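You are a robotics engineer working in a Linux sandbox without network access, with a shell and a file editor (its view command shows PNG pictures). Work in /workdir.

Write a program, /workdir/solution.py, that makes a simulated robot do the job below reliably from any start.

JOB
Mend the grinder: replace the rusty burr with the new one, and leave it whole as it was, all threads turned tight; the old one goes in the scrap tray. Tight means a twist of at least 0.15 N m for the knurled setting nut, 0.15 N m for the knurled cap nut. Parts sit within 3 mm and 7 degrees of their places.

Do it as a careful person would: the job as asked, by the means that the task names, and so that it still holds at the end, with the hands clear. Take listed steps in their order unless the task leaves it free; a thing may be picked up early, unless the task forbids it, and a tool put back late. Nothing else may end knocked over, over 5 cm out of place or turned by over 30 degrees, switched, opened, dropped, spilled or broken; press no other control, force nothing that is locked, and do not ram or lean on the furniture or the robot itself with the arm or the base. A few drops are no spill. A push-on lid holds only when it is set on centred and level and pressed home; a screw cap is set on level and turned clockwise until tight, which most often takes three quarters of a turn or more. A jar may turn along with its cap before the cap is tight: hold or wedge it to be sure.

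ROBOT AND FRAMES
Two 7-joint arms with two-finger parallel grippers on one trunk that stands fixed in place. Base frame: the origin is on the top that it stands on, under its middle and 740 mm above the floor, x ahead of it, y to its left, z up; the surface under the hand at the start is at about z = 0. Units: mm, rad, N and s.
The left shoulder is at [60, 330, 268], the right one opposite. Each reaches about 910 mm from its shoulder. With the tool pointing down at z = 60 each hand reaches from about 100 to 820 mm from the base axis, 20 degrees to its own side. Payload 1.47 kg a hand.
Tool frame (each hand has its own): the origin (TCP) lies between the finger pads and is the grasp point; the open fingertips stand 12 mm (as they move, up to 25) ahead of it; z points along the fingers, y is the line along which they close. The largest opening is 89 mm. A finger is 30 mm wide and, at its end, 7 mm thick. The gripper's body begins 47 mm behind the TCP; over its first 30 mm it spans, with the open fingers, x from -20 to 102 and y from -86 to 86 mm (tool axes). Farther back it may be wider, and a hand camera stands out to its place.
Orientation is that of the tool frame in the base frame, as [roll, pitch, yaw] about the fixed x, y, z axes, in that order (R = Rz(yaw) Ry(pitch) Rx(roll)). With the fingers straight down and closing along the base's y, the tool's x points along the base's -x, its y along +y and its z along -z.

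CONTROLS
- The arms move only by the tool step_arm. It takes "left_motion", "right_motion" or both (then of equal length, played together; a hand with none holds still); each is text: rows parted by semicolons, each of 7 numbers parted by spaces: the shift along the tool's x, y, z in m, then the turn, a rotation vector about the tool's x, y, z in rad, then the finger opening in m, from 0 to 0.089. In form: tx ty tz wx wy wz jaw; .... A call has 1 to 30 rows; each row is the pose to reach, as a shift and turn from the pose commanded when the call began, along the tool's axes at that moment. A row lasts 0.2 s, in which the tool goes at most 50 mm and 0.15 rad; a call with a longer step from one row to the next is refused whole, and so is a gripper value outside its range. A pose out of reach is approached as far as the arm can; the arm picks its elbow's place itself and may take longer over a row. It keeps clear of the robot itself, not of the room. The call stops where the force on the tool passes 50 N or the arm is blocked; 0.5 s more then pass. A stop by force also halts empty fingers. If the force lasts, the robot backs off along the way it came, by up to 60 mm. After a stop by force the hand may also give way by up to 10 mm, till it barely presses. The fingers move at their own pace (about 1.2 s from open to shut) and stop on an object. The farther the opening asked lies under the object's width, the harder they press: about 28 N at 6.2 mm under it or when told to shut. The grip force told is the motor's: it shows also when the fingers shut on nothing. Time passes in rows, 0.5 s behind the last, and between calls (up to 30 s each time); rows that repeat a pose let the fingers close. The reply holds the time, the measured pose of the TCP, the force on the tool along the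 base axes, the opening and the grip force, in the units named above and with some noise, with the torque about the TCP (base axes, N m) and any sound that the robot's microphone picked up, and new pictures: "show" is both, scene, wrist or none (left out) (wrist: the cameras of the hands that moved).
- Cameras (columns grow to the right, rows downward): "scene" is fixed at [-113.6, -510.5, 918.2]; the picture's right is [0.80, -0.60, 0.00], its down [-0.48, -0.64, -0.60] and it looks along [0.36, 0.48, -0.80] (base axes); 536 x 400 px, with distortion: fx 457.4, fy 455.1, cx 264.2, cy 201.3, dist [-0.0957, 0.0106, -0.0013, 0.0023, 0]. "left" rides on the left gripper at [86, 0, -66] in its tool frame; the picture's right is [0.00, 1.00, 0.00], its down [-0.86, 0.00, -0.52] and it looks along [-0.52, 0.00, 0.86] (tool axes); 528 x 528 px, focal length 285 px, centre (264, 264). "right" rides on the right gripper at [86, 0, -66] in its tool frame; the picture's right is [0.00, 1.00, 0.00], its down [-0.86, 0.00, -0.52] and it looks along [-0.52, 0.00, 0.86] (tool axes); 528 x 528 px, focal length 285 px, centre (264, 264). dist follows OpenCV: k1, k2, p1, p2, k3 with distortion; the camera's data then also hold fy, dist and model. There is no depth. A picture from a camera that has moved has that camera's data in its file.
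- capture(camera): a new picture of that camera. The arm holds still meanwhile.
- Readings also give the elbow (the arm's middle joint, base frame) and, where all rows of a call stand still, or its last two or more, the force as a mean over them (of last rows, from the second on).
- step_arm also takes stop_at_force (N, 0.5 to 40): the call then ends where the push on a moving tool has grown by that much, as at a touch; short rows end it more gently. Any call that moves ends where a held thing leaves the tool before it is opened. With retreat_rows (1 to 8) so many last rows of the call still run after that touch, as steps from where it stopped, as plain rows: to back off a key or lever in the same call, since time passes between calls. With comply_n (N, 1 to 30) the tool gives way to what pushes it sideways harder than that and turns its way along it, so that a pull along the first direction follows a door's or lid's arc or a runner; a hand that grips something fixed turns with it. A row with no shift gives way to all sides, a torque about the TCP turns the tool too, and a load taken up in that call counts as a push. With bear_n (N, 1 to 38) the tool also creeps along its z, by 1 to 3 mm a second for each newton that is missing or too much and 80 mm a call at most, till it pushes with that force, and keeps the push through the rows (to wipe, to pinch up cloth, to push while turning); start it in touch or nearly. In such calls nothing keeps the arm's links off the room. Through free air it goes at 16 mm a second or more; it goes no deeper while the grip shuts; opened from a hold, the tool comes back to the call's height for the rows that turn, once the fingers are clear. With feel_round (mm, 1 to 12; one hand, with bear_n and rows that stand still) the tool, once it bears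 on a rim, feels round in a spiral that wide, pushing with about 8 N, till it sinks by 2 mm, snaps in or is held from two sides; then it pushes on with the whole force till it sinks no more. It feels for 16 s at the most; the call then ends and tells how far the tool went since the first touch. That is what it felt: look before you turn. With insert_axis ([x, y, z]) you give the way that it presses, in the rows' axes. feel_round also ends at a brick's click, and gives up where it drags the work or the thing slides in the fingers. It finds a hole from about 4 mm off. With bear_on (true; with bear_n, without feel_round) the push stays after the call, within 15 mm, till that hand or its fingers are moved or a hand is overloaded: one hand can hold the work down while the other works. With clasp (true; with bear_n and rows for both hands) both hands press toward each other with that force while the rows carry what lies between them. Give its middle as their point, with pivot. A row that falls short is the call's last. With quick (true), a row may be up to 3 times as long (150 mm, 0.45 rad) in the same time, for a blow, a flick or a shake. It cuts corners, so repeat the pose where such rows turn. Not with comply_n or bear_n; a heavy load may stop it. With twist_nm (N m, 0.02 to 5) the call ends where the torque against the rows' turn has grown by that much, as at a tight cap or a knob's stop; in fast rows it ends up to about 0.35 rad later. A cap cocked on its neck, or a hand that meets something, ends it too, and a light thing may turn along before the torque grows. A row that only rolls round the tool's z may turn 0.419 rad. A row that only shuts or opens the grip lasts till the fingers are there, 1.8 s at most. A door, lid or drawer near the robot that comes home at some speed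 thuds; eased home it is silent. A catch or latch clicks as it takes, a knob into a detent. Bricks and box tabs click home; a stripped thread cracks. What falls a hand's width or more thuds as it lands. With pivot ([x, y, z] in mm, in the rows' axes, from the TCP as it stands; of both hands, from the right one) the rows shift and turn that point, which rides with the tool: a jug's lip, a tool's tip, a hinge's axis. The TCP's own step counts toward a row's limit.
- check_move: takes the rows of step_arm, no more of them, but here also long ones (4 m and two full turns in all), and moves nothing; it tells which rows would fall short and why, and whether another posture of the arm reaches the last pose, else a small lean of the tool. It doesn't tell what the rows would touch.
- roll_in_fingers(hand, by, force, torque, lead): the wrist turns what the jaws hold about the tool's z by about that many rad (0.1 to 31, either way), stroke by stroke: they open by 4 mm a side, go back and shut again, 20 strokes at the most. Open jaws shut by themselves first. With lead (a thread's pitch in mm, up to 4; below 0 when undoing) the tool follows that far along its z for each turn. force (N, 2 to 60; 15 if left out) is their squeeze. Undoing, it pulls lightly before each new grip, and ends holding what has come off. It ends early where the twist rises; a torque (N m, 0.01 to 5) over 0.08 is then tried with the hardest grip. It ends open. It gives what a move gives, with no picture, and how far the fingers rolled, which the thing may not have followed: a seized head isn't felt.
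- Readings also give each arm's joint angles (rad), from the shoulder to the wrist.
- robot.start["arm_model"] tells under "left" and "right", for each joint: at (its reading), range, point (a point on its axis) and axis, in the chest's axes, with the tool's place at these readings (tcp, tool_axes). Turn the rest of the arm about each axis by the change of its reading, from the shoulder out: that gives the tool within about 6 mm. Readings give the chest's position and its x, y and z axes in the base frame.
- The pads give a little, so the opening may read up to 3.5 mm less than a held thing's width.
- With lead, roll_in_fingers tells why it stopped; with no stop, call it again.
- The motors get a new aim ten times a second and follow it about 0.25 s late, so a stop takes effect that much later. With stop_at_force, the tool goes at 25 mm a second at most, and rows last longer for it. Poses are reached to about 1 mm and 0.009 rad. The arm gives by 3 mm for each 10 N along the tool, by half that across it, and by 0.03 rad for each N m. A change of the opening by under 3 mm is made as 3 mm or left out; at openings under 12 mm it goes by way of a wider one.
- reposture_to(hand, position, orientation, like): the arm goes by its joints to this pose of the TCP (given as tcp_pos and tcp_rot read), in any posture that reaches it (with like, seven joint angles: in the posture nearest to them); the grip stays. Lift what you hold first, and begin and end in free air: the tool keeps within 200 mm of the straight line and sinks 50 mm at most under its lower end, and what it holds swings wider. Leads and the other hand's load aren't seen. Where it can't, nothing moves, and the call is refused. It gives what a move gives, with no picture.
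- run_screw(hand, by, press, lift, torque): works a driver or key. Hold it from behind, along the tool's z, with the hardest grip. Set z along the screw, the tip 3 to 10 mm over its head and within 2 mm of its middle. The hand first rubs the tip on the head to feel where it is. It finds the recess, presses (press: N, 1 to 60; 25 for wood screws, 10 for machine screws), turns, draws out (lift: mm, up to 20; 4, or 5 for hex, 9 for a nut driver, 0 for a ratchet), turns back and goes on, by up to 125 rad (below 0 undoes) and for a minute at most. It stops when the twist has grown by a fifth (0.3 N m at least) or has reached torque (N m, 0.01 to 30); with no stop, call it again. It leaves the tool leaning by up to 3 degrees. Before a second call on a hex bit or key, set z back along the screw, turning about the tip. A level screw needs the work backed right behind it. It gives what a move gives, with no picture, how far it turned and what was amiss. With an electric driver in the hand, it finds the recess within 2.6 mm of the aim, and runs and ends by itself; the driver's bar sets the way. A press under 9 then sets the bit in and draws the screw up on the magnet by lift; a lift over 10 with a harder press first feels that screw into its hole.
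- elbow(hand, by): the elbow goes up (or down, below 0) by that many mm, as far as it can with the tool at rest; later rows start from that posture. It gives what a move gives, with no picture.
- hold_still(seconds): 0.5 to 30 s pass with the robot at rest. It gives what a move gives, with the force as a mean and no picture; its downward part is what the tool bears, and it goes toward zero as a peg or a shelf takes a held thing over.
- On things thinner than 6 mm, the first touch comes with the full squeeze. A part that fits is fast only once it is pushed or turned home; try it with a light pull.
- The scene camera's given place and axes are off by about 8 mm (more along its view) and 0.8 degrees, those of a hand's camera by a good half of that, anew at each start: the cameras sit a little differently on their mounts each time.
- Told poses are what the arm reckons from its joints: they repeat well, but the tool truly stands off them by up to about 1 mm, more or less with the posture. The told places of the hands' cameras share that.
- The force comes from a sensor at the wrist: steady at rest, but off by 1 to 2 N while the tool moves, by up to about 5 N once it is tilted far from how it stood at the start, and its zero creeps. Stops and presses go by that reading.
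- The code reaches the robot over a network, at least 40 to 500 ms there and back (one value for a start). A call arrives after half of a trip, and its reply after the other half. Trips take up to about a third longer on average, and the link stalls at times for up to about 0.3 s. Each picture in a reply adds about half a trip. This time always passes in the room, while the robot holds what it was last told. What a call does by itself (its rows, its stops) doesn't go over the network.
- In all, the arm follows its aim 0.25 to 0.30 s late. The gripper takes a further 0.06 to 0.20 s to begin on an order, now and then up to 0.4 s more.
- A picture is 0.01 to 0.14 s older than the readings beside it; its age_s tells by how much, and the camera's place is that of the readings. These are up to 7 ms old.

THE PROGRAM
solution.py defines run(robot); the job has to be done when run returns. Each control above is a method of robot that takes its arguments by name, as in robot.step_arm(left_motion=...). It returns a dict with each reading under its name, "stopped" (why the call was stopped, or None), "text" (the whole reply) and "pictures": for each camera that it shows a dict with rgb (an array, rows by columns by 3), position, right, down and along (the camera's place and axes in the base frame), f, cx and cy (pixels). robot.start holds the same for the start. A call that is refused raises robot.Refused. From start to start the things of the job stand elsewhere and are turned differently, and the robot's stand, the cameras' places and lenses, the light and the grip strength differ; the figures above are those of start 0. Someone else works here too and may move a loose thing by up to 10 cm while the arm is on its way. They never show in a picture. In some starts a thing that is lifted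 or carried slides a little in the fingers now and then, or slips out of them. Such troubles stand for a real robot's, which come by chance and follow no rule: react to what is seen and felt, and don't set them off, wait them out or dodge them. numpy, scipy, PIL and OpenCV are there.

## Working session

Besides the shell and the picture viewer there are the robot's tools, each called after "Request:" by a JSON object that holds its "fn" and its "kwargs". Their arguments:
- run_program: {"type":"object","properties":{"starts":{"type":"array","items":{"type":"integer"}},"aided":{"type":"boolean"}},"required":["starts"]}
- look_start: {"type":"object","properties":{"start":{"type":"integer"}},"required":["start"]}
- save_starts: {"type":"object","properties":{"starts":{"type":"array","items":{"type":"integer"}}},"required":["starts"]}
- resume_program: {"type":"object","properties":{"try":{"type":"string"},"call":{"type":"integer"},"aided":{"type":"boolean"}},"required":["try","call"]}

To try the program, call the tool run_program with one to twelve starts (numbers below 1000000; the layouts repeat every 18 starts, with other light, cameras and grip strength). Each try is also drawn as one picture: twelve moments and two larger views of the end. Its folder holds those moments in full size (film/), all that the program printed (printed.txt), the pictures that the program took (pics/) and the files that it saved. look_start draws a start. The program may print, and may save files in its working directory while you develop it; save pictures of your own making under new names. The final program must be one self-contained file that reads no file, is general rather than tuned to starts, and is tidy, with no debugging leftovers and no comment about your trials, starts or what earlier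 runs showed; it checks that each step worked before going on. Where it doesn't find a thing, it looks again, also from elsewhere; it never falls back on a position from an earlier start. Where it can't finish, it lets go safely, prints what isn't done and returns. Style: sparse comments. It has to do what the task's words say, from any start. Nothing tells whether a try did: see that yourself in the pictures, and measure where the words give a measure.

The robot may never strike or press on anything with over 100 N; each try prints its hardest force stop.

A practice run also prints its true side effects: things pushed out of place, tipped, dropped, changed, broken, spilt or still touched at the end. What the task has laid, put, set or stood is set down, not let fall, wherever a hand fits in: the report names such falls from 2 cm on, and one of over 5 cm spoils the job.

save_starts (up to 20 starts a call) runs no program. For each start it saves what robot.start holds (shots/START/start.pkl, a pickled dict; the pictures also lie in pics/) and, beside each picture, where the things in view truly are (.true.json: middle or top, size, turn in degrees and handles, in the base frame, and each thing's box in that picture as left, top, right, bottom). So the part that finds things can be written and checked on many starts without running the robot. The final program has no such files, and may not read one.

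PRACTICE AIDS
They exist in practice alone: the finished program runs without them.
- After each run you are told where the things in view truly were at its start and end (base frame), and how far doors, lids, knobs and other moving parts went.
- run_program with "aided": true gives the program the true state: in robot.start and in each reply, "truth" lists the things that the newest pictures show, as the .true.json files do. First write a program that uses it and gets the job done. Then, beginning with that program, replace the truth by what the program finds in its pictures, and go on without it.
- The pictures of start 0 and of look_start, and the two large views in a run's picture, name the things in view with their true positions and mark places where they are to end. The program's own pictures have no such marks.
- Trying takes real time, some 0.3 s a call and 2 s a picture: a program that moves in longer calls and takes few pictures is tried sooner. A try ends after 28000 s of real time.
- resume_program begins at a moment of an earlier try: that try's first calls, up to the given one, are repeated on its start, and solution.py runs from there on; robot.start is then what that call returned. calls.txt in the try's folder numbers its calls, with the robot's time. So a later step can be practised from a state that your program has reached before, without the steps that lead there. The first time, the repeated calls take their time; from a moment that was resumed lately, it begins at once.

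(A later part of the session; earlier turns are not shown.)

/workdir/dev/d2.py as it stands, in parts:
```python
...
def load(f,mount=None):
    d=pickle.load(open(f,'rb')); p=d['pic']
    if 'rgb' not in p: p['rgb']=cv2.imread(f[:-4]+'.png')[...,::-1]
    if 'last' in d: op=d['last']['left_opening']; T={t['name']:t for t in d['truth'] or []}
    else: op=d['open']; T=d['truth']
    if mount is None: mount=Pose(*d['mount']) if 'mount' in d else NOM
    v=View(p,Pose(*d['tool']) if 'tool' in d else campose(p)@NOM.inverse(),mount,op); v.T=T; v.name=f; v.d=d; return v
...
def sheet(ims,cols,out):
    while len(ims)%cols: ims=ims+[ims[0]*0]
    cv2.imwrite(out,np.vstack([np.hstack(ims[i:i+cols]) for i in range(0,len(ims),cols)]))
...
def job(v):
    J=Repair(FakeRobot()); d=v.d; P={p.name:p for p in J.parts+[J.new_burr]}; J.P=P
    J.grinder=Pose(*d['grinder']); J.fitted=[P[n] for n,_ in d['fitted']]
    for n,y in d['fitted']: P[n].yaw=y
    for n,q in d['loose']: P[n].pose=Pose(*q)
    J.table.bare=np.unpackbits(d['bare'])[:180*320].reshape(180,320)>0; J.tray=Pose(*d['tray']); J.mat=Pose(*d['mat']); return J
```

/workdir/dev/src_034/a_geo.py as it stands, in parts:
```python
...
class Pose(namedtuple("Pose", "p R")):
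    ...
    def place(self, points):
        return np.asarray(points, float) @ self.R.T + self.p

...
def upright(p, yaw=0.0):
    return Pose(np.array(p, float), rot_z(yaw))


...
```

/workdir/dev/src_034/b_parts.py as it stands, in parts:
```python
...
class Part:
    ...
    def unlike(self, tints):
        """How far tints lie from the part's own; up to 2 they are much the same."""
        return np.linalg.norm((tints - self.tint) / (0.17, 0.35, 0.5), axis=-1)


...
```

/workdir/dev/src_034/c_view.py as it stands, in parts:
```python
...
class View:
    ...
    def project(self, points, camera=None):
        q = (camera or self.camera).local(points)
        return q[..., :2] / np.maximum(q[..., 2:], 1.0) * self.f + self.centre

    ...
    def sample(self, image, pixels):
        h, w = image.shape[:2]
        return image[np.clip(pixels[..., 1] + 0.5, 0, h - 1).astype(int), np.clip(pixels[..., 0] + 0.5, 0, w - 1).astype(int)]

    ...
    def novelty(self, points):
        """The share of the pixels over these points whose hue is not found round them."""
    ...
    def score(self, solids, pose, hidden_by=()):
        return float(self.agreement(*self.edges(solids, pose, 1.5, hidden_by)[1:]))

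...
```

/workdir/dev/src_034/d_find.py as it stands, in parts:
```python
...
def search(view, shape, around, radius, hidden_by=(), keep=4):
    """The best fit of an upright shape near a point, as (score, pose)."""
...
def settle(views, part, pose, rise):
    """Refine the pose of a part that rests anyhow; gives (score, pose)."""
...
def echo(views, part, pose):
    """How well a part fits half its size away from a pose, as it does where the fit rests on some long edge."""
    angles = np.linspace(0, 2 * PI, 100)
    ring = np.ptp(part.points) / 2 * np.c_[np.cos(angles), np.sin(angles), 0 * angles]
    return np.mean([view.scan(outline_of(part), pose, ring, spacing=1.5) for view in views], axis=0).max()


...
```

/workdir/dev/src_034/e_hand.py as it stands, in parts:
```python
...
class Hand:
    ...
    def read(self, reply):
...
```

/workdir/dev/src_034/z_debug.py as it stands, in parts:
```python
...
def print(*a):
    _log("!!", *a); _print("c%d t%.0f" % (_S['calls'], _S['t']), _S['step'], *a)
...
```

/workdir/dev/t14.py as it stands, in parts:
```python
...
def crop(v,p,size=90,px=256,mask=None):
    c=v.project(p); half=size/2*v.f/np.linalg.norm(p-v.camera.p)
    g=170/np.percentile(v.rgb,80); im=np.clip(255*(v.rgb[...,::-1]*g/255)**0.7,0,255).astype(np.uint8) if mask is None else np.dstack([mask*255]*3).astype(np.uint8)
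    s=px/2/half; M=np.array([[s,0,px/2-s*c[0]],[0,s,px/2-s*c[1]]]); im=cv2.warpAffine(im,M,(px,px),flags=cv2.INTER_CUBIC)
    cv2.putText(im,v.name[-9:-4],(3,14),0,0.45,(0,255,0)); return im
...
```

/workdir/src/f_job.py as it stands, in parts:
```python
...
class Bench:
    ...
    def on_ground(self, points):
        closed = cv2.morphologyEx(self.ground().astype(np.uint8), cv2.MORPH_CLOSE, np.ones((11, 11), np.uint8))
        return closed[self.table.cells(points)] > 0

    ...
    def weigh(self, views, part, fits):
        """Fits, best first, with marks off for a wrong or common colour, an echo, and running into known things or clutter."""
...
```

```bash
cd /workdir && awk '$1>=458 && $1<=646' runs/038_start76/log.txt | grep -E "look|guesses|weigh|==|!!" | sed -E 's/ TRUE.*//; s/ +/ /g' | cut -c1-130 | head -70
cat > dev/t42.py <<'P'
exec(open('dev/t14.py').read().split("if __name__")[0])
d='runs/038_start76'; L=open(f'{d}/log.txt').read().split('\n'); ims=[]
for i,l in enumerate(L):
    if re.search(r' inspect setting nut (True|False)',l) and int(l.split()[0])>=499:
        fs=[x.split()[3] for x in L[:i] if ' look ' in x][-2:]; vs=[load(f'{d}/{f}.pkl') for f in fs]; J=job(vs[0]); part=J.P['setting nut']; p=np.array([370.,-60,0])
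        val,pose=settle(vs,part,upright(p),3.0); pts=pose.place(part.points)
        print(fs,'%.2f'%val,pose.p,[round(v.score(part.solids,pose),2) for v in vs],'nov',[round(v.novelty(pts),2) for v in vs],'echo %.2f'%echo(vs,part,pose),'unlike',[round(part.unlike(np.median(v.sample(v.tints,v.project(pts)),axis=0)),1) for v in vs],'ground %.2f'%J.on_ground(pts).mean(),'w %.2f'%J.weigh(vs,part,[(val,pose)])[0][0])
        ims+=[crop(v,p,110,200) for v in vs]
sheet(ims,8,'v/a.png')
P
python3 dev/t42.py
```

```text
 458 1123.7 look 051_l [330.2 -39.9 80.1]
 458 1123.7 guesses n877 0.49 [330. -40.] t90 | 0.24 [336. -39.] t8
 458 1123.7 weigh 0.49 [330. -40. -1.] t90 | 0.23 [336. -39. -2.] t8
 458 1123.7 == stand_up setting nut
 474 1168.3 == locate setting nut
 477 1173.5 look 052_l [369.4 -60.7 234.3]
 477 1173.5 guesses n3330 0.84 [369. -62.] t0 | 0.55 [440. 117.] t91 | 0.54 [432. 218.] t95
 477 1173.5 weigh 0.84 [369. -62. -0.] t0 | 0.18 [373. -67. -0.] t90 | 0.15 [ 380. -165. -1.] t2
 482 1183.5 look 053_l [369.2 -60.6 233.7]
 482 1183.5 guesses n3337 0.89 [370. -61.] t1 | 0.70 [444. 58.] t97 | 0.43 [ 371. -231.] t92
 482 1183.5 weigh 0.89 [370. -61. -0.] t1 | 0.22 [ 395. -180. -0.] t1 | 0.21 [372. -55. -0.] t91
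 487 1194.4 look 054_l [369.3 -60.2 234.1]
 487 1194.4 guesses n3461 0.73 [369. -61.] t0 | 0.67 [ 514. -109.] t86 | 0.60 [ 574. -126.] t95
 487 1194.4 weigh 0.73 [369. -61. -0.] t0 | 0.44 [ 398. -171. -0.] t91 | 0.28 [ 441. -182. -0.] t89
 487 1194.4 == inspect setting nut
 493 1208.0 look 055_l [ 397.5 -170.9 170.7]
 499 1218.5 look 056_l [ 398.2 -170.4 170.6]
 499 1218.5 guesses n877 0.38 [ 373. -170.] t82 | 0.21 [ 378. -179.] t9
 499 1218.5 weigh 0.14 [ 373. -170. 4.] t82 | 0.01 [ 378. -179. -6.] t9
 499 1218.5 == inspect setting nut
 505 1229.7 look 057_l [ 441.3 -181.9 231.6]
 508 1232.1 look 058_l [ 441.3 -181.9 231.7]
 508 1232.1 guesses n877 0.51 [ 420. -170.] t93 | 0.36 [ 421. -194.] t11
 508 1232.1 weigh 0.29 [ 420. -170. -4.] t93 | -0.09 [ 421. -194. 9.] t11
 513 1241.0 look 059_l [198.6 81.1 239.3]
 513 1241.0 guesses n1610 0.48 [269. 84.] t89 | 0.40 [222. 3.] t90 | 0.37 [236. 21.] t89
 513 1241.0 weigh 0.00 [222. 3. -0.] t90 | -0.04 [435. 297. 0.] t0 | -0.08 [269. 84. -0.] t89
 518 1249.5 look 060_l [198.9 80.9 239.4]
 518 1249.5 guesses n1491 0.85 [370. -61.] t0 | 0.58 [275. 100.] t90 | 0.51 [370. -62.] t87
 518 1249.5 weigh 0.85 [370. -61. -0.] t0 | 0.49 [370. -62. -0.] t87 | 0.29 [ 267. -184. -0.] t1
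 523 1258.8 look 061_l [199.1 80.8 239.3]
 523 1258.8 guesses n1814 0.72 [370. -60.] t0 | 0.61 [ 502. -127.] t80 | 0.59 [370. -60.] t87
 523 1258.8 weigh 0.72 [370. -60. -0.] t0 | 0.59 [370. -60. -0.] t87 | 0.55 [361. -56. -1.] t91
 523 1258.8 == inspect setting nut
 530 1275.6 look 062_l [ 267.1 -183.6 80.7]
 537 1290.4 look 063_l [ 267.4 -184.3 81.1]
 537 1290.4 guesses n877 0.27 [ 270. -183.] t9 | 0.24 [ 262. -162.] t86
 537 1290.4 weigh 0.08 [ 262. -162. 8.] t86 | -0.48 [ 270. -183. 3.] t9
 540 1296.5 look 064_l [300. 0.7 339.3]
 540 1296.5 guesses n2774 0.88 [369. -62.] t3 | 0.48 [ 566. -154.] t95 | 0.38 [ 395. -181.] t2
 540 1296.5 weigh 0.88 [369. -62. -1.] t3 | 0.16 [ 395. -175. -0.] t90 | 0.16 [ 395. -181. -1.] t2
 545 1305.2 look 065_l [300.2 0.4 339.6]
 545 1305.2 guesses n2332 0.70 [370. -61.] t1 | 0.60 [ 540. -124.] t85 | 0.58 [236. 19.] t88
 545 1305.2 weigh 0.70 [370. -61. -0.] t1 | 0.25 [ 398. -172. -1.] t85 | 0.24 [ 429. -174. -0.] t88
 550 1316.5 look 066_l [299.6 249.7 340.6]
 550 1316.5 guesses n791 0.57 [285. 394.] t86 | 0.52 [265. 322.] t89 | 0.44 [433. 241.] t87
 550 1316.5 weigh 0.12 [433. 241. -0.] t87 | -0.11 [430. 291. -0.] t89 | -0.15 [295. 396. -0.] t89
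 555 1324.8 look 067_l [299.5 250. 340.6]
 555 1324.8 guesses n1079 0.59 [260. 118.] t96 | 0.53 [434. 317.] t98 | 0.34 [443. 75.] t88
 555 1324.8 weigh 0.12 [437. 201. -0.] t87 | 0.09 [281. 323. 0.] t89 | -0.03 [434. 317. -1.] t98
 560 1334.7 look 068_l [ 219.1 -250. 339.3]
 560 1334.7 guesses n3241 0.59 [ 154. -509.] t90 | 0.53 [ 259. -173.] t0 | 0.45 [260. 36.] t88
 560 1334.7 weigh 0.27 [ 368. -180. -0.] t92 | 0.27 [ 417. -321. -0.] t89 | 0.23 [ 237. -418. 0.] t91
 565 1345.2 look 069_l [ 220.4 -249.5 340.9]
 565 1345.2 guesses n4502 0.70 [367. -60.] t1 | 0.53 [367. -60.] t86 | 0.49 [ 439. -343.] t89
 565 1345.2 weigh 0.70 [367. -60. -0.] t1 | 0.50 [367. -60. -0.] t86 | 0.22 [ 439. -343. -0.] t89
 565 1345.2 == inspect setting nut
 571 1358.0 look 070_l [ 368.4 -179.8 170.1]
 578 1371.0 look 071_l [ 368.3 -179.9 120.9]
 578 1371.0 guesses n877 0.26 [ 382. -190.] t13 | 0.18 [ 382. -174.] t87
 578 1371.0 weigh 0.10 [ 382. -190. -4.] t13 | -0.16 [ 382. -174. -6.] t87
 578 1371.0 == inspect setting nut
 586 1391.3 look 072_r [246.2 64.8 299.7]
 590 1397.3 look 073_r [192.3 77.5 249.7]
 594 1403.5 look 074_r [192.3 78.2 234.8]
 600 1418.7 look 075_r [ 417.6 -321.1 231.3]
 606 1426.1 look 076_r [ 417. -321.7 231.4]
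 606 1426.1 guesses n877 0.28 [ 413. -297.] t91 | 0.19 [ 441. -319.] t15
 606 1426.1 weigh 0.09 [ 413. -297. -1.] t91 | -0.17 [ 441. -319. -10.] t15
 606 1426.1 == inspect setting nut
['055_l', '056_l'] 0.86 [368.37 -61.74  -0.48] [0.82, 0.9] nov [np.float64(1.0), np.float64(1.0)] echo 0.10 unlike [np.float64(1.3), np.float64(0.7)] ground 1.00 w 0.86
['057_l', '058_l'] 0.87 [369.06 -58.16  -2.75] [0.87, 0.87] nov [np.float64(1.0), np.float64(1.0)] echo 0.10 unlike [np.float64(0.4), np.float64(0.4)] ground 1.00 w 0.87
['062_l', '063_l'] 0.43 [367.69 -62.15   0.12] [0.86, 0.0] nov [np.float64(0.91), 0.0] echo 0.12 unlike [np.float64(0.7), np.float64(0.7)] ground 1.00 w 0.43
['070_l', '071_l'] 0.76 [368.34 -61.22  -0.79] [0.83, 0.68] nov [np.float64(0.99), np.float64(0.87)] echo 0.14 unlike [np.float64(1.4), np.float64(0.3)] ground 1.00 w 0.76
['075_r', '076_r'] 0.43 [368.06 -60.74   0.08] [0.0, 0.86] nov [0.0, np.float64(1.0)] echo 0.15 unlike [np.float64(3.5), np.float64(1.2)] ground 1.00 w 0.43
['077_r', '078_r'] 0.00 [370. -60.   0.] [0.0, 0.0] nov [0.0, 0.0] echo 0.00 unlike [np.float64(0.8), np.float64(0.7)] ground 1.00 w -0.26
['079_r', '080_r'] 0.35 [366.56 -60.59  -1.35] [0.67, 0.02] nov [np.float64(1.0), 0.0] echo 0.24 unlike [np.float64(0.5), np.float64(1.2)] ground 1.00 w 0.30
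['081_l', '082_l'] 0.70 [369.42 -61.46  -0.81] [0.76, 0.64] nov [np.float64(0.92), np.float64(0.94)] echo 0.04 unlike [np.float64(0.7), np.float64(0.3)] ground 1.00 w 0.70
```

View /workdir/v/a.png

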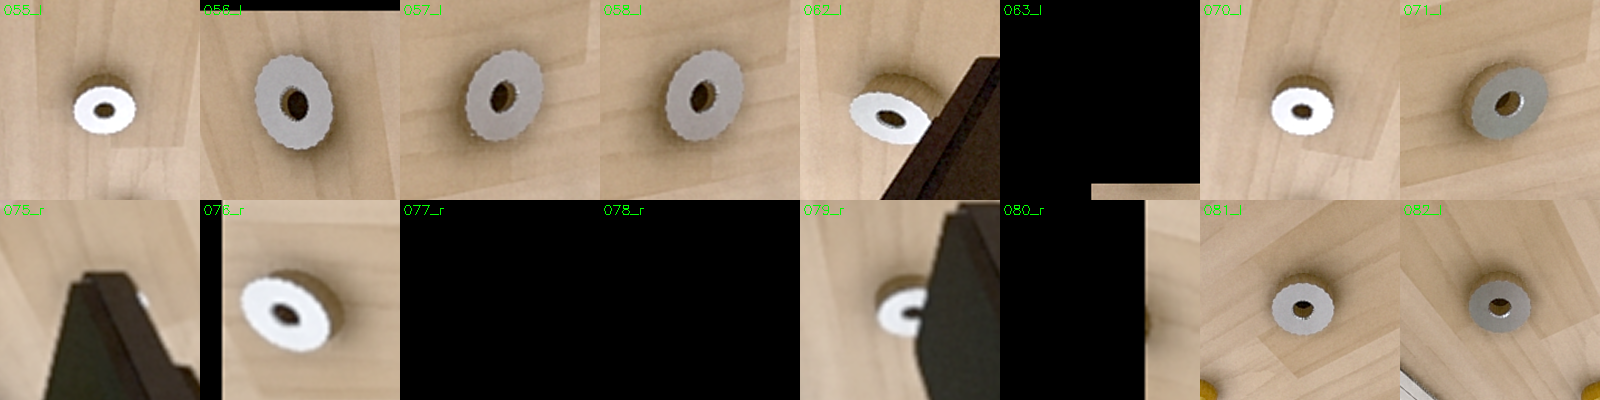

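```bash
cd /workdir; ls; ls src dev; cmp solution.py dev/final_034.py && echo same; wc -l src/* solution.py; grep -n "finds\|doubtful" src/*
```

```text
__pycache__
dev
pics
runs
shots
solution.py
src
start0
v
dev:
build.sh
cap.py
d2.py
data.py
dims.json
drops.py
ed.py
final_034.py
fits0.pkl
fits1.pkl
fitsn.pkl
g.sh
geo.py
ins.pkl
ins2.pkl
lg.sh
lib0.py
lib1.py
lib2.py
m0.pkl
mont.py
shapes.py
slips.py
src_011
src_012
src_018
src_020
src_025
src_026
src_029
src_031
src_034
t1.py
t10.py
t11.py
t12.py
t13.py
t14.py
t15.py
t16.py
t17.py
t18.py
t19.py
t2.py
t20.py
t21.py
t22.py
t23.py
t3.py
t30.py
t31.py
t32.py
t33.py
t34.py
t35.py
t36.py
t37.py
t38.py
t39.py
t4.py
t40.py
t41.py
t42.py
t5.py
t6.py
t7.py
t8.py
t9.py
tq.py
ups.py
x1.py
x10.py
x11.py
x12.py
x13.py
x14.py
x2.py
x3.py
x4.py
x5.py
x6.py
x7.py
x8.py
x9.py

src:
a_geo.py
b_parts.py
c_view.py
d_find.py
e_hand.py
f_job.py
z_debug.py
same
   202 src/a_geo.py
    98 src/b_parts.py
   163 src/c_view.py
   160 src/d_find.py
   333 src/e_hand.py
   889 src/f_job.py
    73 src/z_debug.py
  1853 solution.py
  3771 total
src/b_parts.py:63:    finds: tuple = ()       # the places where a search has found it
src/f_job.py:197:        doubtful = [p for p in part.finds if sum(np.linalg.norm(p - q) < 8 for q in part.finds) > 2]
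src/f_job.py:198:        rejected = list(doubtful)
src/f_job.py:216:        if not (doubtful and self.inspect(part, doubtful[-1])):
src/f_job.py:286:        part.lost, part.finds = False, (*part.finds, middle_of(part, part.pose))
```

```bash
cd /workdir; sed -n 1,460p src/f_job.py
```

```text
# ---------------------------------------------------------------- the scene

TIGHT = 0.3
ATTEMPTS = 20


class Bench:
    """What stands where, and how the hands find it and find room."""

    def __init__(self, robot):
        self.hands = [Hand(robot, "left"), Hand(robot, "right")]
        self.hand, self.shunned = self.hands[0], None
        self.parts = grinder_parts()
        self.old_burr, _, self.hopper, _, self.crank, self.cap = self.parts
        self.new_burr = replace(self.old_burr, name="new burr", tint=STEEL)
        self.fitted = list(self.parts)
        self.table = Table()
        self.grinder = self.tray = self.mat = None

    def use_hand(self, *places):
        """The hand that best reaches the grinder and these places, with the other one out of its way."""
        wrists = np.array([at(self.grinder.p, 480)] + [at(p, 280) for p in places])

        def cost(hand):
            by_other_arm = any(flat_distance(p, hand.other_shoulder) < 175 for p in places)
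            return max(650, *hand.span(wrists)) + 200 * by_other_arm + 1000 * (hand is self.shunned)

        hand = min(self.hands, key=cost)
        if hand is not self.hand:
            self.hand.stand_by()
            self.hand = hand
            hand.raise_elbow()
        elif hand.wound:
            hand.raise_elbow()
        if not hand.calibrated:
            self.calibrate(hand)
        return hand

    def look_down(self, hand, p, z, twist=0.0):
        hand.travel(Pose(at(p, z), facing(hand.bearing(p) + twist)))
        return hand.look()

    def survey(self):
        """Look over the table till the grinder, the tray and the mat are found."""
        best = GLIMPSED
        for x, y in ((310, 230), (270, 150), (290, 340)):
            for hand in sorted(self.hands, key=lambda h: h.side * h.pose.p[1]):
                hand.travel(Pose(np.array([x, hand.side * y, 350.0]), facing(0.0)))
            for hand in self.hands:
                view = hand.look()
                self.note_table(view)
                value, pose = search(view, replace(BOX, core=stack(self.fitted)),
                                     np.array([270, hand.side * 0.6 * y, 0]), 260, BOX_WALLS)
                if value > best:
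                    best, self.grinder = value, pose
            if all(thing is not None for thing in (self.grinder, self.tray, self.mat)):
                self.hands[1].stand_by()
                return
        raise Setback("the grinder, the tray or the mat was not found")

    def note_table(self, view):
        self.table.add(view)
        self.tray = find_patch(view, "red", 26, (110, 130)) or self.tray
        self.mat = find_patch(view, "blue", MAT_TOP, (110, 110)) or self.mat

    def calibrate(self, hand):
        """Find how the camera sits on the hand by looking at the grinder from three sides."""
        hand.jaw = 89.0
        aside = upright(self.grinder.p, hand.bearing(self.grinder.p)).place([0, hand.side * 50, 0])
        views = [self.look_down(hand, aside, 300)]
        rough = self.find_grinder(views[0], 30, GLIMPSED)
        views += [self.look_down(hand, rough.p, z, twist) for twist, z in ((1.6, 250), (-1.6, 235))]
        fit = calibrate(views, [*stack(self.fitted), *BOX.extras], rough, hand.told_mount)
        if not fit:
            raise Setback("the views of the grinder do not agree")
        (hand.mount, self.grinder), hand.calibrated = fit, True
        for view in views:
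            self.table.add(view)

    def find_grinder(self, view, radius, least=SEEN):
        for reach in (radius, 130):
            value, pose = search(view, replace(BOX, core=stack(self.fitted)), at(self.grinder.p, 0), reach, BOX_WALLS)
            if value > least:
                return upright(at(pose.p, 0), self.grinder.yaw + wrap(pose.yaw - self.grinder.yaw, BOX.period))
        raise Setback("the grinder is not where it was")

    def check_grinder(self, view, but=None):
        """Bring the grinder's pose up to date, and make sure that it stands under the hand."""
        before, hand = self.grinder, self.hand
        solids = assembly([part for part in self.fitted if part is not but])
        hidden_by = BOX_WALLS + ([Placed(s, but.seated) for s in but.solids] if but in self.fitted else [])
        if hand.part:
            hidden_by += [Placed(s, before.inverse() @ view.tool @ hand.hold) for s in hand.part.solids]
        shifts = disc_of_shifts(8, 0.5)
        p, covers = before.p + shifts[view.scan(solids, before, shifts, hidden_by=hidden_by).argmax()], solids + hidden_by
        pose = max((upright(p, before.yaw + by) for by in np.arange(-19, 20) * BOX.period / 39),
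                   key=lambda trial: view.scan(BOX.extras, trial, disc_of_shifts(2, 1), 1.0, hidden_by=covers).max())
        pose = refine([view], solids, pose, [3, 3, 0.01, 0, 0, 0.05], hidden_by=hidden_by)
        if view.score(solids, pose, hidden_by) > SEEN:
            self.grinder = pose
        else:
            self.grinder = self.find_grinder(self.look_down(hand, before.p, 340), 25)
        if flat_distance(before.p, self.grinder.p) > 4 or abs(wrap(self.grinder.yaw - before.yaw)) > 0.1:
            raise Setback("the grinder has moved")

    def others(self, part):
        """What can hide a part on the grinder, in the grinder's frame."""
        return assembly([other for other in self.fitted if other is not part]) + BOX_WALLS

    def on_grinder(self, view, part):
        """The height of a part on the shaft, or None if it is not there."""
        best, top = (SEEN, None), SHAFT_TOP - (50 if part is self.hopper else 0)
        for low in np.arange(part.seat - 1, top, 12):
            hidden_by = [Placed(solid, upright(-low * UP)) for solid in self.others(part)]
            rises = np.arange(0, 12, 0.5)
            scores = view.scan(part.shape.core, self.grinder @ upright(low * UP), np.outer(rises, UP), 0.5, 1.5, hidden_by)
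            if scores.max() > best[0]:
                best = scores.max(), low + rises[scores.argmax()]
        return best[1]

    def note_yaw(self, view, part):
        """Measure how the hopper or the crank is turned on the grinder; a loose crank sags."""
        trials = [self.grinder @ Pose(part.seat * UP, rot_z(part.yaw + by) @ rot_y(sag))
                  for by in np.arange(-0.5, 0.5, 0.03 / part.shape.period) * part.shape.period
                  for sag in (0.0, 0.13)[:1 + (part is self.crank)]]
        pose = max(trials, key=lambda trial: view.scan(part.shape.extras, trial, disc_of_shifts(1.5, 1), 1.0).max())
        pose = refine([view], part.solids, pose, [0.5, 0.5, 1, 0.02, 0.02, 0.05])
        if view.score(part.shape.extras, pose) < 0.25:
            raise Setback(f"the turn of the {part.name} could not be seen")
        part.yaw = wrap(pose.yaw - self.grinder.yaw)
        if part.home_yaw is None:
            part.home_yaw = part.yaw

    def level_at(self, view, part, p):
        """The height of what a part stands on, by the colour round its foot."""
        if p[2] > BOX_TOP / 2:
            return BOX_TOP
        angles = np.linspace(0, 2 * PI, 24)
        ring = view.project(p + (part.radius + 6) * np.c_[np.cos(angles), np.sin(angles), 0 * angles])
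        for base, colour, level in ((self.mat, "blue", MAT_TOP), (self.tray, "red", TRAY_FLOOR)):
            if flat_distance(p, base.p) < 100 and view.sample(view.coloured(colour), ring).mean() > 0.3:
                return level
        return 0.0

    def spot(self, view, part, radius):
        """Look for a standing part round its last place."""
        value, pose = search(view, part.shape, part.pose.p, radius)
        level = self.level_at(view, part, pose.p)
        if abs(level - pose.p[2]) > 2:
            value, pose = search(view, part.shape, view.on_level(view.project(pose.p), level), 6)
        part.lost = value < SEEN + 0.1
        if not part.lost:
            yaw = part.pose.yaw + wrap(pose.yaw - part.pose.yaw, part.shape.period or 2 * PI)
            part.pose = upright(at(pose.p, level), yaw)
        return not part.lost

    def loose(self, but):
        return [part for part in self.parts + [self.new_burr]
                if part.pose is not None and not part.lost and part not in (but, *self.fitted)]

    def things(self, but):
        """Points on the grinder and on each loose part whose place is known."""
        return ([self.grinder.place(cloud(assembly(self.fitted) + BOX_WALLS))]
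                + [part.pose.place(part.points) for part in self.loose(but)])

    def unexplained(self, view, part):
        """The places on the table where the view shows something of a part's colour that is not accounted for."""
        odd = view.open & (part.unlike(view.tints) < 2.5) & ~(view.coloured("wood") | view.coloured("blue") | view.coloured("red"))
        for points in self.things(part):
            odd &= 1 - view.silhouette(points)
        odd = cv2.morphologyEx(odd, cv2.MORPH_OPEN, np.ones((3, 3), np.uint8))
        odd = cv2.dilate(odd, cv2.getStructuringElement(cv2.MORPH_ELLIPSE, (int(part.radius / 2 + 2) | 1,) * 2))
        places = view.on_level(np.argwhere(odd[::2, ::2])[:, ::-1] * 2, 8) - 8 * UP
        in_range = (places[:, 0] > 45) & (np.linalg.norm(places - view.camera.p, axis=1) < 520)
        off_arms = np.linalg.norm(abs(places[:, :2]) - abs(self.hand.shoulder[:2]), axis=1) > 80
        return places[self.on_ground(places) & in_range & off_arms]

    def on_ground(self, points):
        closed = cv2.morphologyEx(self.ground().astype(np.uint8), cv2.MORPH_CLOSE, np.ones((11, 11), np.uint8))
        return closed[self.table.cells(points)] > 0

    def ground(self):
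        """The cells of the table that hold nothing but known things."""
        known = self.table.disc(self.grinder.p, 95) | self.table.disc(self.tray.p, 95) | self.table.disc(self.mat.p, 85)
        patches = cv2.morphologyEx((self.table.bare | known).astype(np.uint8), cv2.MORPH_OPEN, np.ones((5, 5), np.uint8))
        labels = cv2.connectedComponents(patches)[1]
        return labels == labels[self.table.cells(self.grinder.p)]

    def locate(self, part):
        """Find a part that has been dropped or moved, however it lies.

        Weak leads wait till a round of looks is over; a place from which it could not be taken comes last.
        """
        near = [(part.pose.p, 234, twist) for twist in (0.0, 2.1, -2.1)]
        over = [(self.grinder.p, 240, twist) for twist in (0.0, 1.6, -1.6)]
        wide = [(np.array([300, y, 0]), 340, twist) for y in (0, 250, -250) for twist in (1.5, -1.5)]
        doubtful = [p for p in part.finds if sum(np.linalg.norm(p - q) < 8 for q in part.finds) > 2]
        rejected = list(doubtful)
        for looks in (over, near, wide) if flat_distance(part.pose.p, self.grinder.p) < 70 else (near, over, wide):
            leads = []
            for look in looks:
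                view = self.look_round(*look)
                if look is over[0] and self.fits_next(part) and self.on_grinder(view, part) is not None:
                    self.fitted.append(part)
                    part.lost = False
                    return
                self.note_table(view)
                leads = sorted(leads + self.leads(view, part, looks is over), key=lambda lead: -lead[0])
                tries = len(rejected) + 4
                for value, place in leads:
                    fresh = sum(np.linalg.norm(place - other) < 15 for other in rejected) < 1 + (value > SEEN)
                    if fresh and value > (0.2 if look is looks[-1] else 0.45) and len(rejected) < tries:
                        if self.inspect(part, place):
                            return
                        rejected.append(place)
        if not (doubtful and self.inspect(part, doubtful[-1])):
            raise Missing(f"the {part.name} was not found")

    def leads(self, view, part, on_top):
        """The places, with their scores, where a view may show a part: on the table and, if asked, on the grinder."""
        fits = guesses([view], part, self.unexplained(view, part))
        if on_top and self.hopper not in self.fitted:
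            top = disc_of_shifts(64, 2)
            top = top[np.linalg.norm(top, axis=1) > 28 + 0.3 * part.radius]
            fits += guesses([view], part, self.grinder.place(top + BOX_TOP * UP))
        return [(value, middle_of(part, pose)) for value, pose in self.weigh([view], part, fits)[:3]]

    def weigh(self, views, part, fits):
        """Fits, best first, with marks off for a wrong or common colour, an echo, and running into known things or clutter."""
        solids = ([Placed(solid, self.grinder) for solid in assembly(self.fitted) + BOX_WALLS]
                  + [Placed(wall, self.tray) for wall in TRAY[1:]]
                  + [Placed(solid, other.pose) for other in self.loose(part) for solid in other.solids])

        def doubt(pose):
            points = pose.place(part.points)
            unlike = min(part.unlike(np.median(view.sample(view.tints, view.project(points)), axis=0)) for view in views)
            inside = np.any([solid.contains(points) for solid in solids], axis=0).mean()
            novelty = np.mean([view.novelty(points) for view in views]) if part.tint is STEEL else 1.0
            return (0.015 * max(0, unlike ** 2 - 2) + 0.8 * max(0, echo(views, part, pose) - 0.18) + 0.8 * max(0, 0.33 - novelty)
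                    + 2 * inside + 0.15 * (1 - self.on_ground(points).mean()))

        return sorted(((value - doubt(pose), pose) for value, pose in fits), key=lambda fit: -fit[0])

    def look_round(self, p, z, twist):
        """Look down from over a place, or from as near to it as there is room."""
        hand = self.use_hand(p)
        hand.jaw = 89.0
        options = [Pose(np.array([x, p[1], z]), facing(hand.bearing(p) + twist)) for x in np.arange(max(p[0], 140), 130, -40.0)]
        hand.travel(self.roomiest(hand, options, 89.0, extra=lambda pose: flat_distance(pose.p, p)))
        return hand.look()

    def fits_next(self, part):
        return len(self.fitted) == (0 if part.shape is BURR else self.parts.index(part))

    def inspect(self, part, place):
        """Look at a place from close by and from two sides; tells if the part rests there."""
        hand, views, things = self.use_hand(place), [], np.vstack(self.things(part))
        hand.jaw = 89.0
        options = [Pose(at(place, place[2] + z), facing(hand.bearing(place) + twist))
                   for twist in np.arange(-2.4, 2.5, 0.3) for z in np.array([70, 110, 160, 220]) + np.ptp(part.points[:, 2])]

        def cost(pose):
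            sight = np.linspace(place + 10 * UP, pose.place(hand.mount.p), 12)[1:9]
            gap = np.linalg.norm(things[::3, None] - sight, axis=2).min()
            again = any(abs(wrap(pose.yaw - view.tool.yaw)) < 1.3 for view in views)
            return pose.p[2] / 2 + 6 * max(0, 20 - gap) + 300 * again

        for _ in range(2):
            with suppress(OutOfReach):
                hand.travel(self.roomiest(hand, options, 89.0, extra=cost))
                views.append(hand.look())
                views[-1].cover(things, place + 10 * UP)
        if not views:
            return False
        place = at(place, self.level_at(views[0], part, place))
        fits = guesses(views, part, place + disc_of_shifts(25, 1.5), close=True)
        value, pose = self.weigh(views, part, [(value - 0.03 * np.clip(abs(middle_of(part, pose)[2] - place[2]) - 2, 0, 7), pose)
                                               for value, pose in fits])[0]
        if value < (0.8 * SEEN if part.tint is STEEL else SEEN):      # steel mirrors the table
            return False
        if part.shape is SETTING_NUT and pose.R[:, 2] @ part.pose.R[:, 2] < 0:
            pose = part.upended(pose)       # its two sides look alike
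        part.pose = pose if pose.tilt > 0.3 else upright(at(pose.p, self.level_at(views[0], part, pose.p)), pose.yaw)
        if part is self.hopper and pose.tilt <= 0.3:
            self.spot(views[-1], part, 6)
        part.lost, part.finds = False, (*part.finds, middle_of(part, part.pose))
        return True

    def crowding(self, but):
        flat = [self.tray.place(cloud(TRAY)), self.mat.place(cloud(MAT))]
        return self.table.crowding(self.ground(), self.things(but) + flat)

    def roomiest(self, hand, options, opening, but=None, extra=lambda pose: 0.0, then=None):
        """Of some poses for the tool, the one within reach that has most room and strains the arm least.

        If `then` is given, the pose that lies so far from it counts as well.
        """
        crowding, points = self.crowding(but), hand.points(opening)

        def stages(pose):
            return [pose, pose @ then] if then else [pose]

        def cost(pose):
            twist = abs(wrap(pose.yaw - hand.bearing(pose.p)))
            strain = max(hand.strain(pose.place(WRIST)), hand.strain(at(pose.place(WRIST), 480)))
            tries = sum(flat_distance(b.p, pose.p) < 15 and np.linalg.norm(turn_between(b.R, pose.R)) < 0.25
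                        for b in hand.blocked)
            return crowding(pose.place(points)) + strain + 10 * twist + 500 * (twist > 2.75) + 400 * tries

        ranked = sorted(((sum(map(cost, stages(pose))) + extra(pose), pose) for pose in options), key=lambda item: item[0])
        for value, pose in ranked[:30]:
            if value < math.inf and all(map(hand.can_reach, stages(pose))):
                return pose
        raise OutOfReach(f"the {hand.name} hand does not reach there")

    def parking(self, hand, tool, twists, then=None):
        """A pose on a bare place near the grinder, for a tool pose that puts the held part on the origin."""
        covered = ~(self.table.bare & self.ground()) | self.table.disc(self.tray.p, 75) | self.table.disc(self.mat.p, 65)
        for points in self.things(hand.part):
            covered[self.table.cells(points)] = True
        room = cv2.distanceTransform((~covered).astype(np.uint8), cv2.DIST_L2, 5) * self.table.CELL
        places = self.table.points[46:112:4, 60:260:4].reshape(-1, 3)
        footprint = (tool @ hand.hold).place(hand.part.points[::5])
        poses = [upright(p, hand.bearing(p) + twist) for p in places[room[self.table.cells(places)] > 30] for twist in twists]

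        def cost(pose):
            place = pose @ tool.inverse()
            gap = room[self.table.cells(place.place(footprint))].min()
            cramp = max(0, 200 - flat_distance(place.p, POST), *(230 - flat_distance(place.p, h.shoulder) for h in self.hands))
            return 0.4 * flat_distance(pose.p, self.grinder.p) + 0.04 * max(0, 85 - gap) ** 2 + 1000 * (gap < 10) + 3 * cramp

        options = sorted((pose @ tool for pose in poses), key=lambda pose: cost(pose) + hand.strain(pose.place(WRIST)))
        return self.roomiest(hand, options[:400], hand.gripped + 20, hand.part, cost, then)


# ---------------------------------------------------------------- the job

class Repair(Bench):
    def __init__(self, robot):
        super().__init__(robot)
        self.plan = ([(self.take_off, part) for part in reversed(self.parts)]
                     + [(self.turn_back, Part("grinder", RING, STEEL, BOX_TOP, 30, 60, 2.0, lean=0.55))]
                     + [(self.put_on, part) for part in [self.new_burr] + self.parts[1:]]
                     + [(self.line_up, self.crank), (self.tighten, self.cap)])
        self.corrections, self.home_yaw = 0, None

    def run(self):
        self.persist(self.survey)
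        self.persist(self.note_crank)
        searches = 2
        while self.plan:
            try:
                self.persist(self.hand.raise_elbow)
                self.persist(*self.plan[0])
                self.plan.pop(0)
            except Missing:
                if self.hopper.lost or not searches:
                    raise
                searches -= 1
                self.plan_search()

    def plan_search(self):
        """A part that is nowhere to be seen may be in or under the hopper, so that has to go."""
        (step, missing), above = self.plan[0], self.fitted[2:]
        dig = [(self.take_off, part) for part in [*reversed(above), missing]]
        if self.hopper not in self.fitted:
            self.plan.insert(0, (self.move_aside, self.hopper))
        elif step == self.put_on:
            self.plan = dig + [(self.put_on, part) for part in above] + self.plan
        else:
            self.plan = dig + self.plan[len(dig):]

    def persist(self, step, *arguments):
        self.shunned = None
        for attempt in range(ATTEMPTS):
            try:
                if attempt:
                    self.back_off()
                if self.hand is self.shunned and self.hand.part:
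                    self.park(self.hand)
                return step(*arguments)
            except Setback as setback:
                print(setback)
                if attempt == ATTEMPTS - 1 or isinstance(setback, Missing):
                    raise
                if isinstance(setback, OutOfReach) or attempt % 4 == 3:
                    self.shunned = self.hand

    def back_off(self):
        hand = self.hand
        if hand.part in self.fitted:
            hand.let_go()
        elif not hand.part and hand.opening > 3 and hand.jaw < 45:
            hand.set_jaw(min(89.0, max(hand.opening + 10, 45.0)))
        if hand.shortfalls > 3:
            hand.work_free()
        try:
            self.rise(hand)
        except OutOfReach:
            hand.shy_away()
            self.rise(hand)

    def leave(self):
        """Set down what is still held, and clear the hands."""
        for last_resort in (False, False, True):
            try:
                self.back_off()
                if self.hand.part and not last_resort:
                    self.park(self.hand)
                return self.hand.stand_by()
            except Setback as setback:
                print(setback)

    def note_crank(self):
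        hand = self.use_hand()
        view = self.look_down(hand, self.grinder.p, 270, 0.8)
        self.check_grinder(view, self.crank)
        self.note_yaw(view, self.crank)
        self.hopper.yaw, self.home_yaw = self.crank.yaw, self.grinder.yaw

    # ------------------------------------------------------------ handling

    def best_grip(self, hand, part, pose, leans=()):
        """The tool's axes for gripping a standing part; other leans than its own serve only where it is hemmed in."""
        headings = pose.yaw + np.array([0, PI]) if part.shape.period else hand.bearing(pose.p) + np.arange(-10, 11) * 0.25

        def cost(grip):
            """A part that is not round fixes the tool's twist on the grinder, too."""
            on_grinder = grip.yaw - pose.yaw + self.grinder.yaw + (part.home_yaw or part.yaw)
            twist = abs(wrap(on_grinder - hand.bearing(self.grinder.p))) if part.shape.period else 0
            off = abs(lean_of(grip.R) - part.lean)
            return 10 * twist + 400 * (twist > 2.75) + 120 * (off > 0.01) + 100 * off

        options = [grip_pose(part, pose.p, facing(heading, lean)) for heading in headings for lean in (part.lean, *leans)]
        return self.roomiest(hand, options, part.width + 12, part, cost).R

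    def close_in(self, hand, goal, slack=3.0):
        """Go straight down to a grip."""
        hand.move(Pose(at(goal.p, hand.pose.p[2]), goal.R), rest=3)
        hand.tare = hand.force
        if hand.lower(goal, 4, slack):
            hand.shift(UP)

    def grip(self, hand, part, pose, axes):
        hand.jaw = part.width + 12
        self.close_in(hand, grip_pose(part, pose.p, axes))
        hand.shut_on(part)
        hand.hold = hand.measured.inverse() @ pose
        hand.hold.p[1] = 0.0

    def check_hold(self, hand, view):
        """Measure how the part sits in the fingers; tells whether it sits as it was taken."""
        part, pivot, before = hand.part, np.array([0, 0, 18.0]), view.tool @ hand.hold
        shifts = disc_of_shifts(10, 0.5)[:, [0, 2, 1]] @ view.tool.R.T
        fits, give = [], 0.003 if part is self.cap else 0.03       # a dome's outline does not show its tilt
        for tilt in np.arange(-10, 11, 2) * give:
            pose = view.tool @ Pose(pivot - rot_y(tilt) @ pivot, rot_y(tilt)) @ hand.hold
            scores = view.scan(part.solids, pose, shifts, spacing=1.5) - 0.006 * np.linalg.norm(shifts, axis=1)
            fits.append(refine([view], part.solids, Pose(pose.p + shifts[scores.argmax()], pose.R),
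                               [1, 0.3, 1, 0.005, give, 0.05 * bool(part.shape.period)], view.tool))
```

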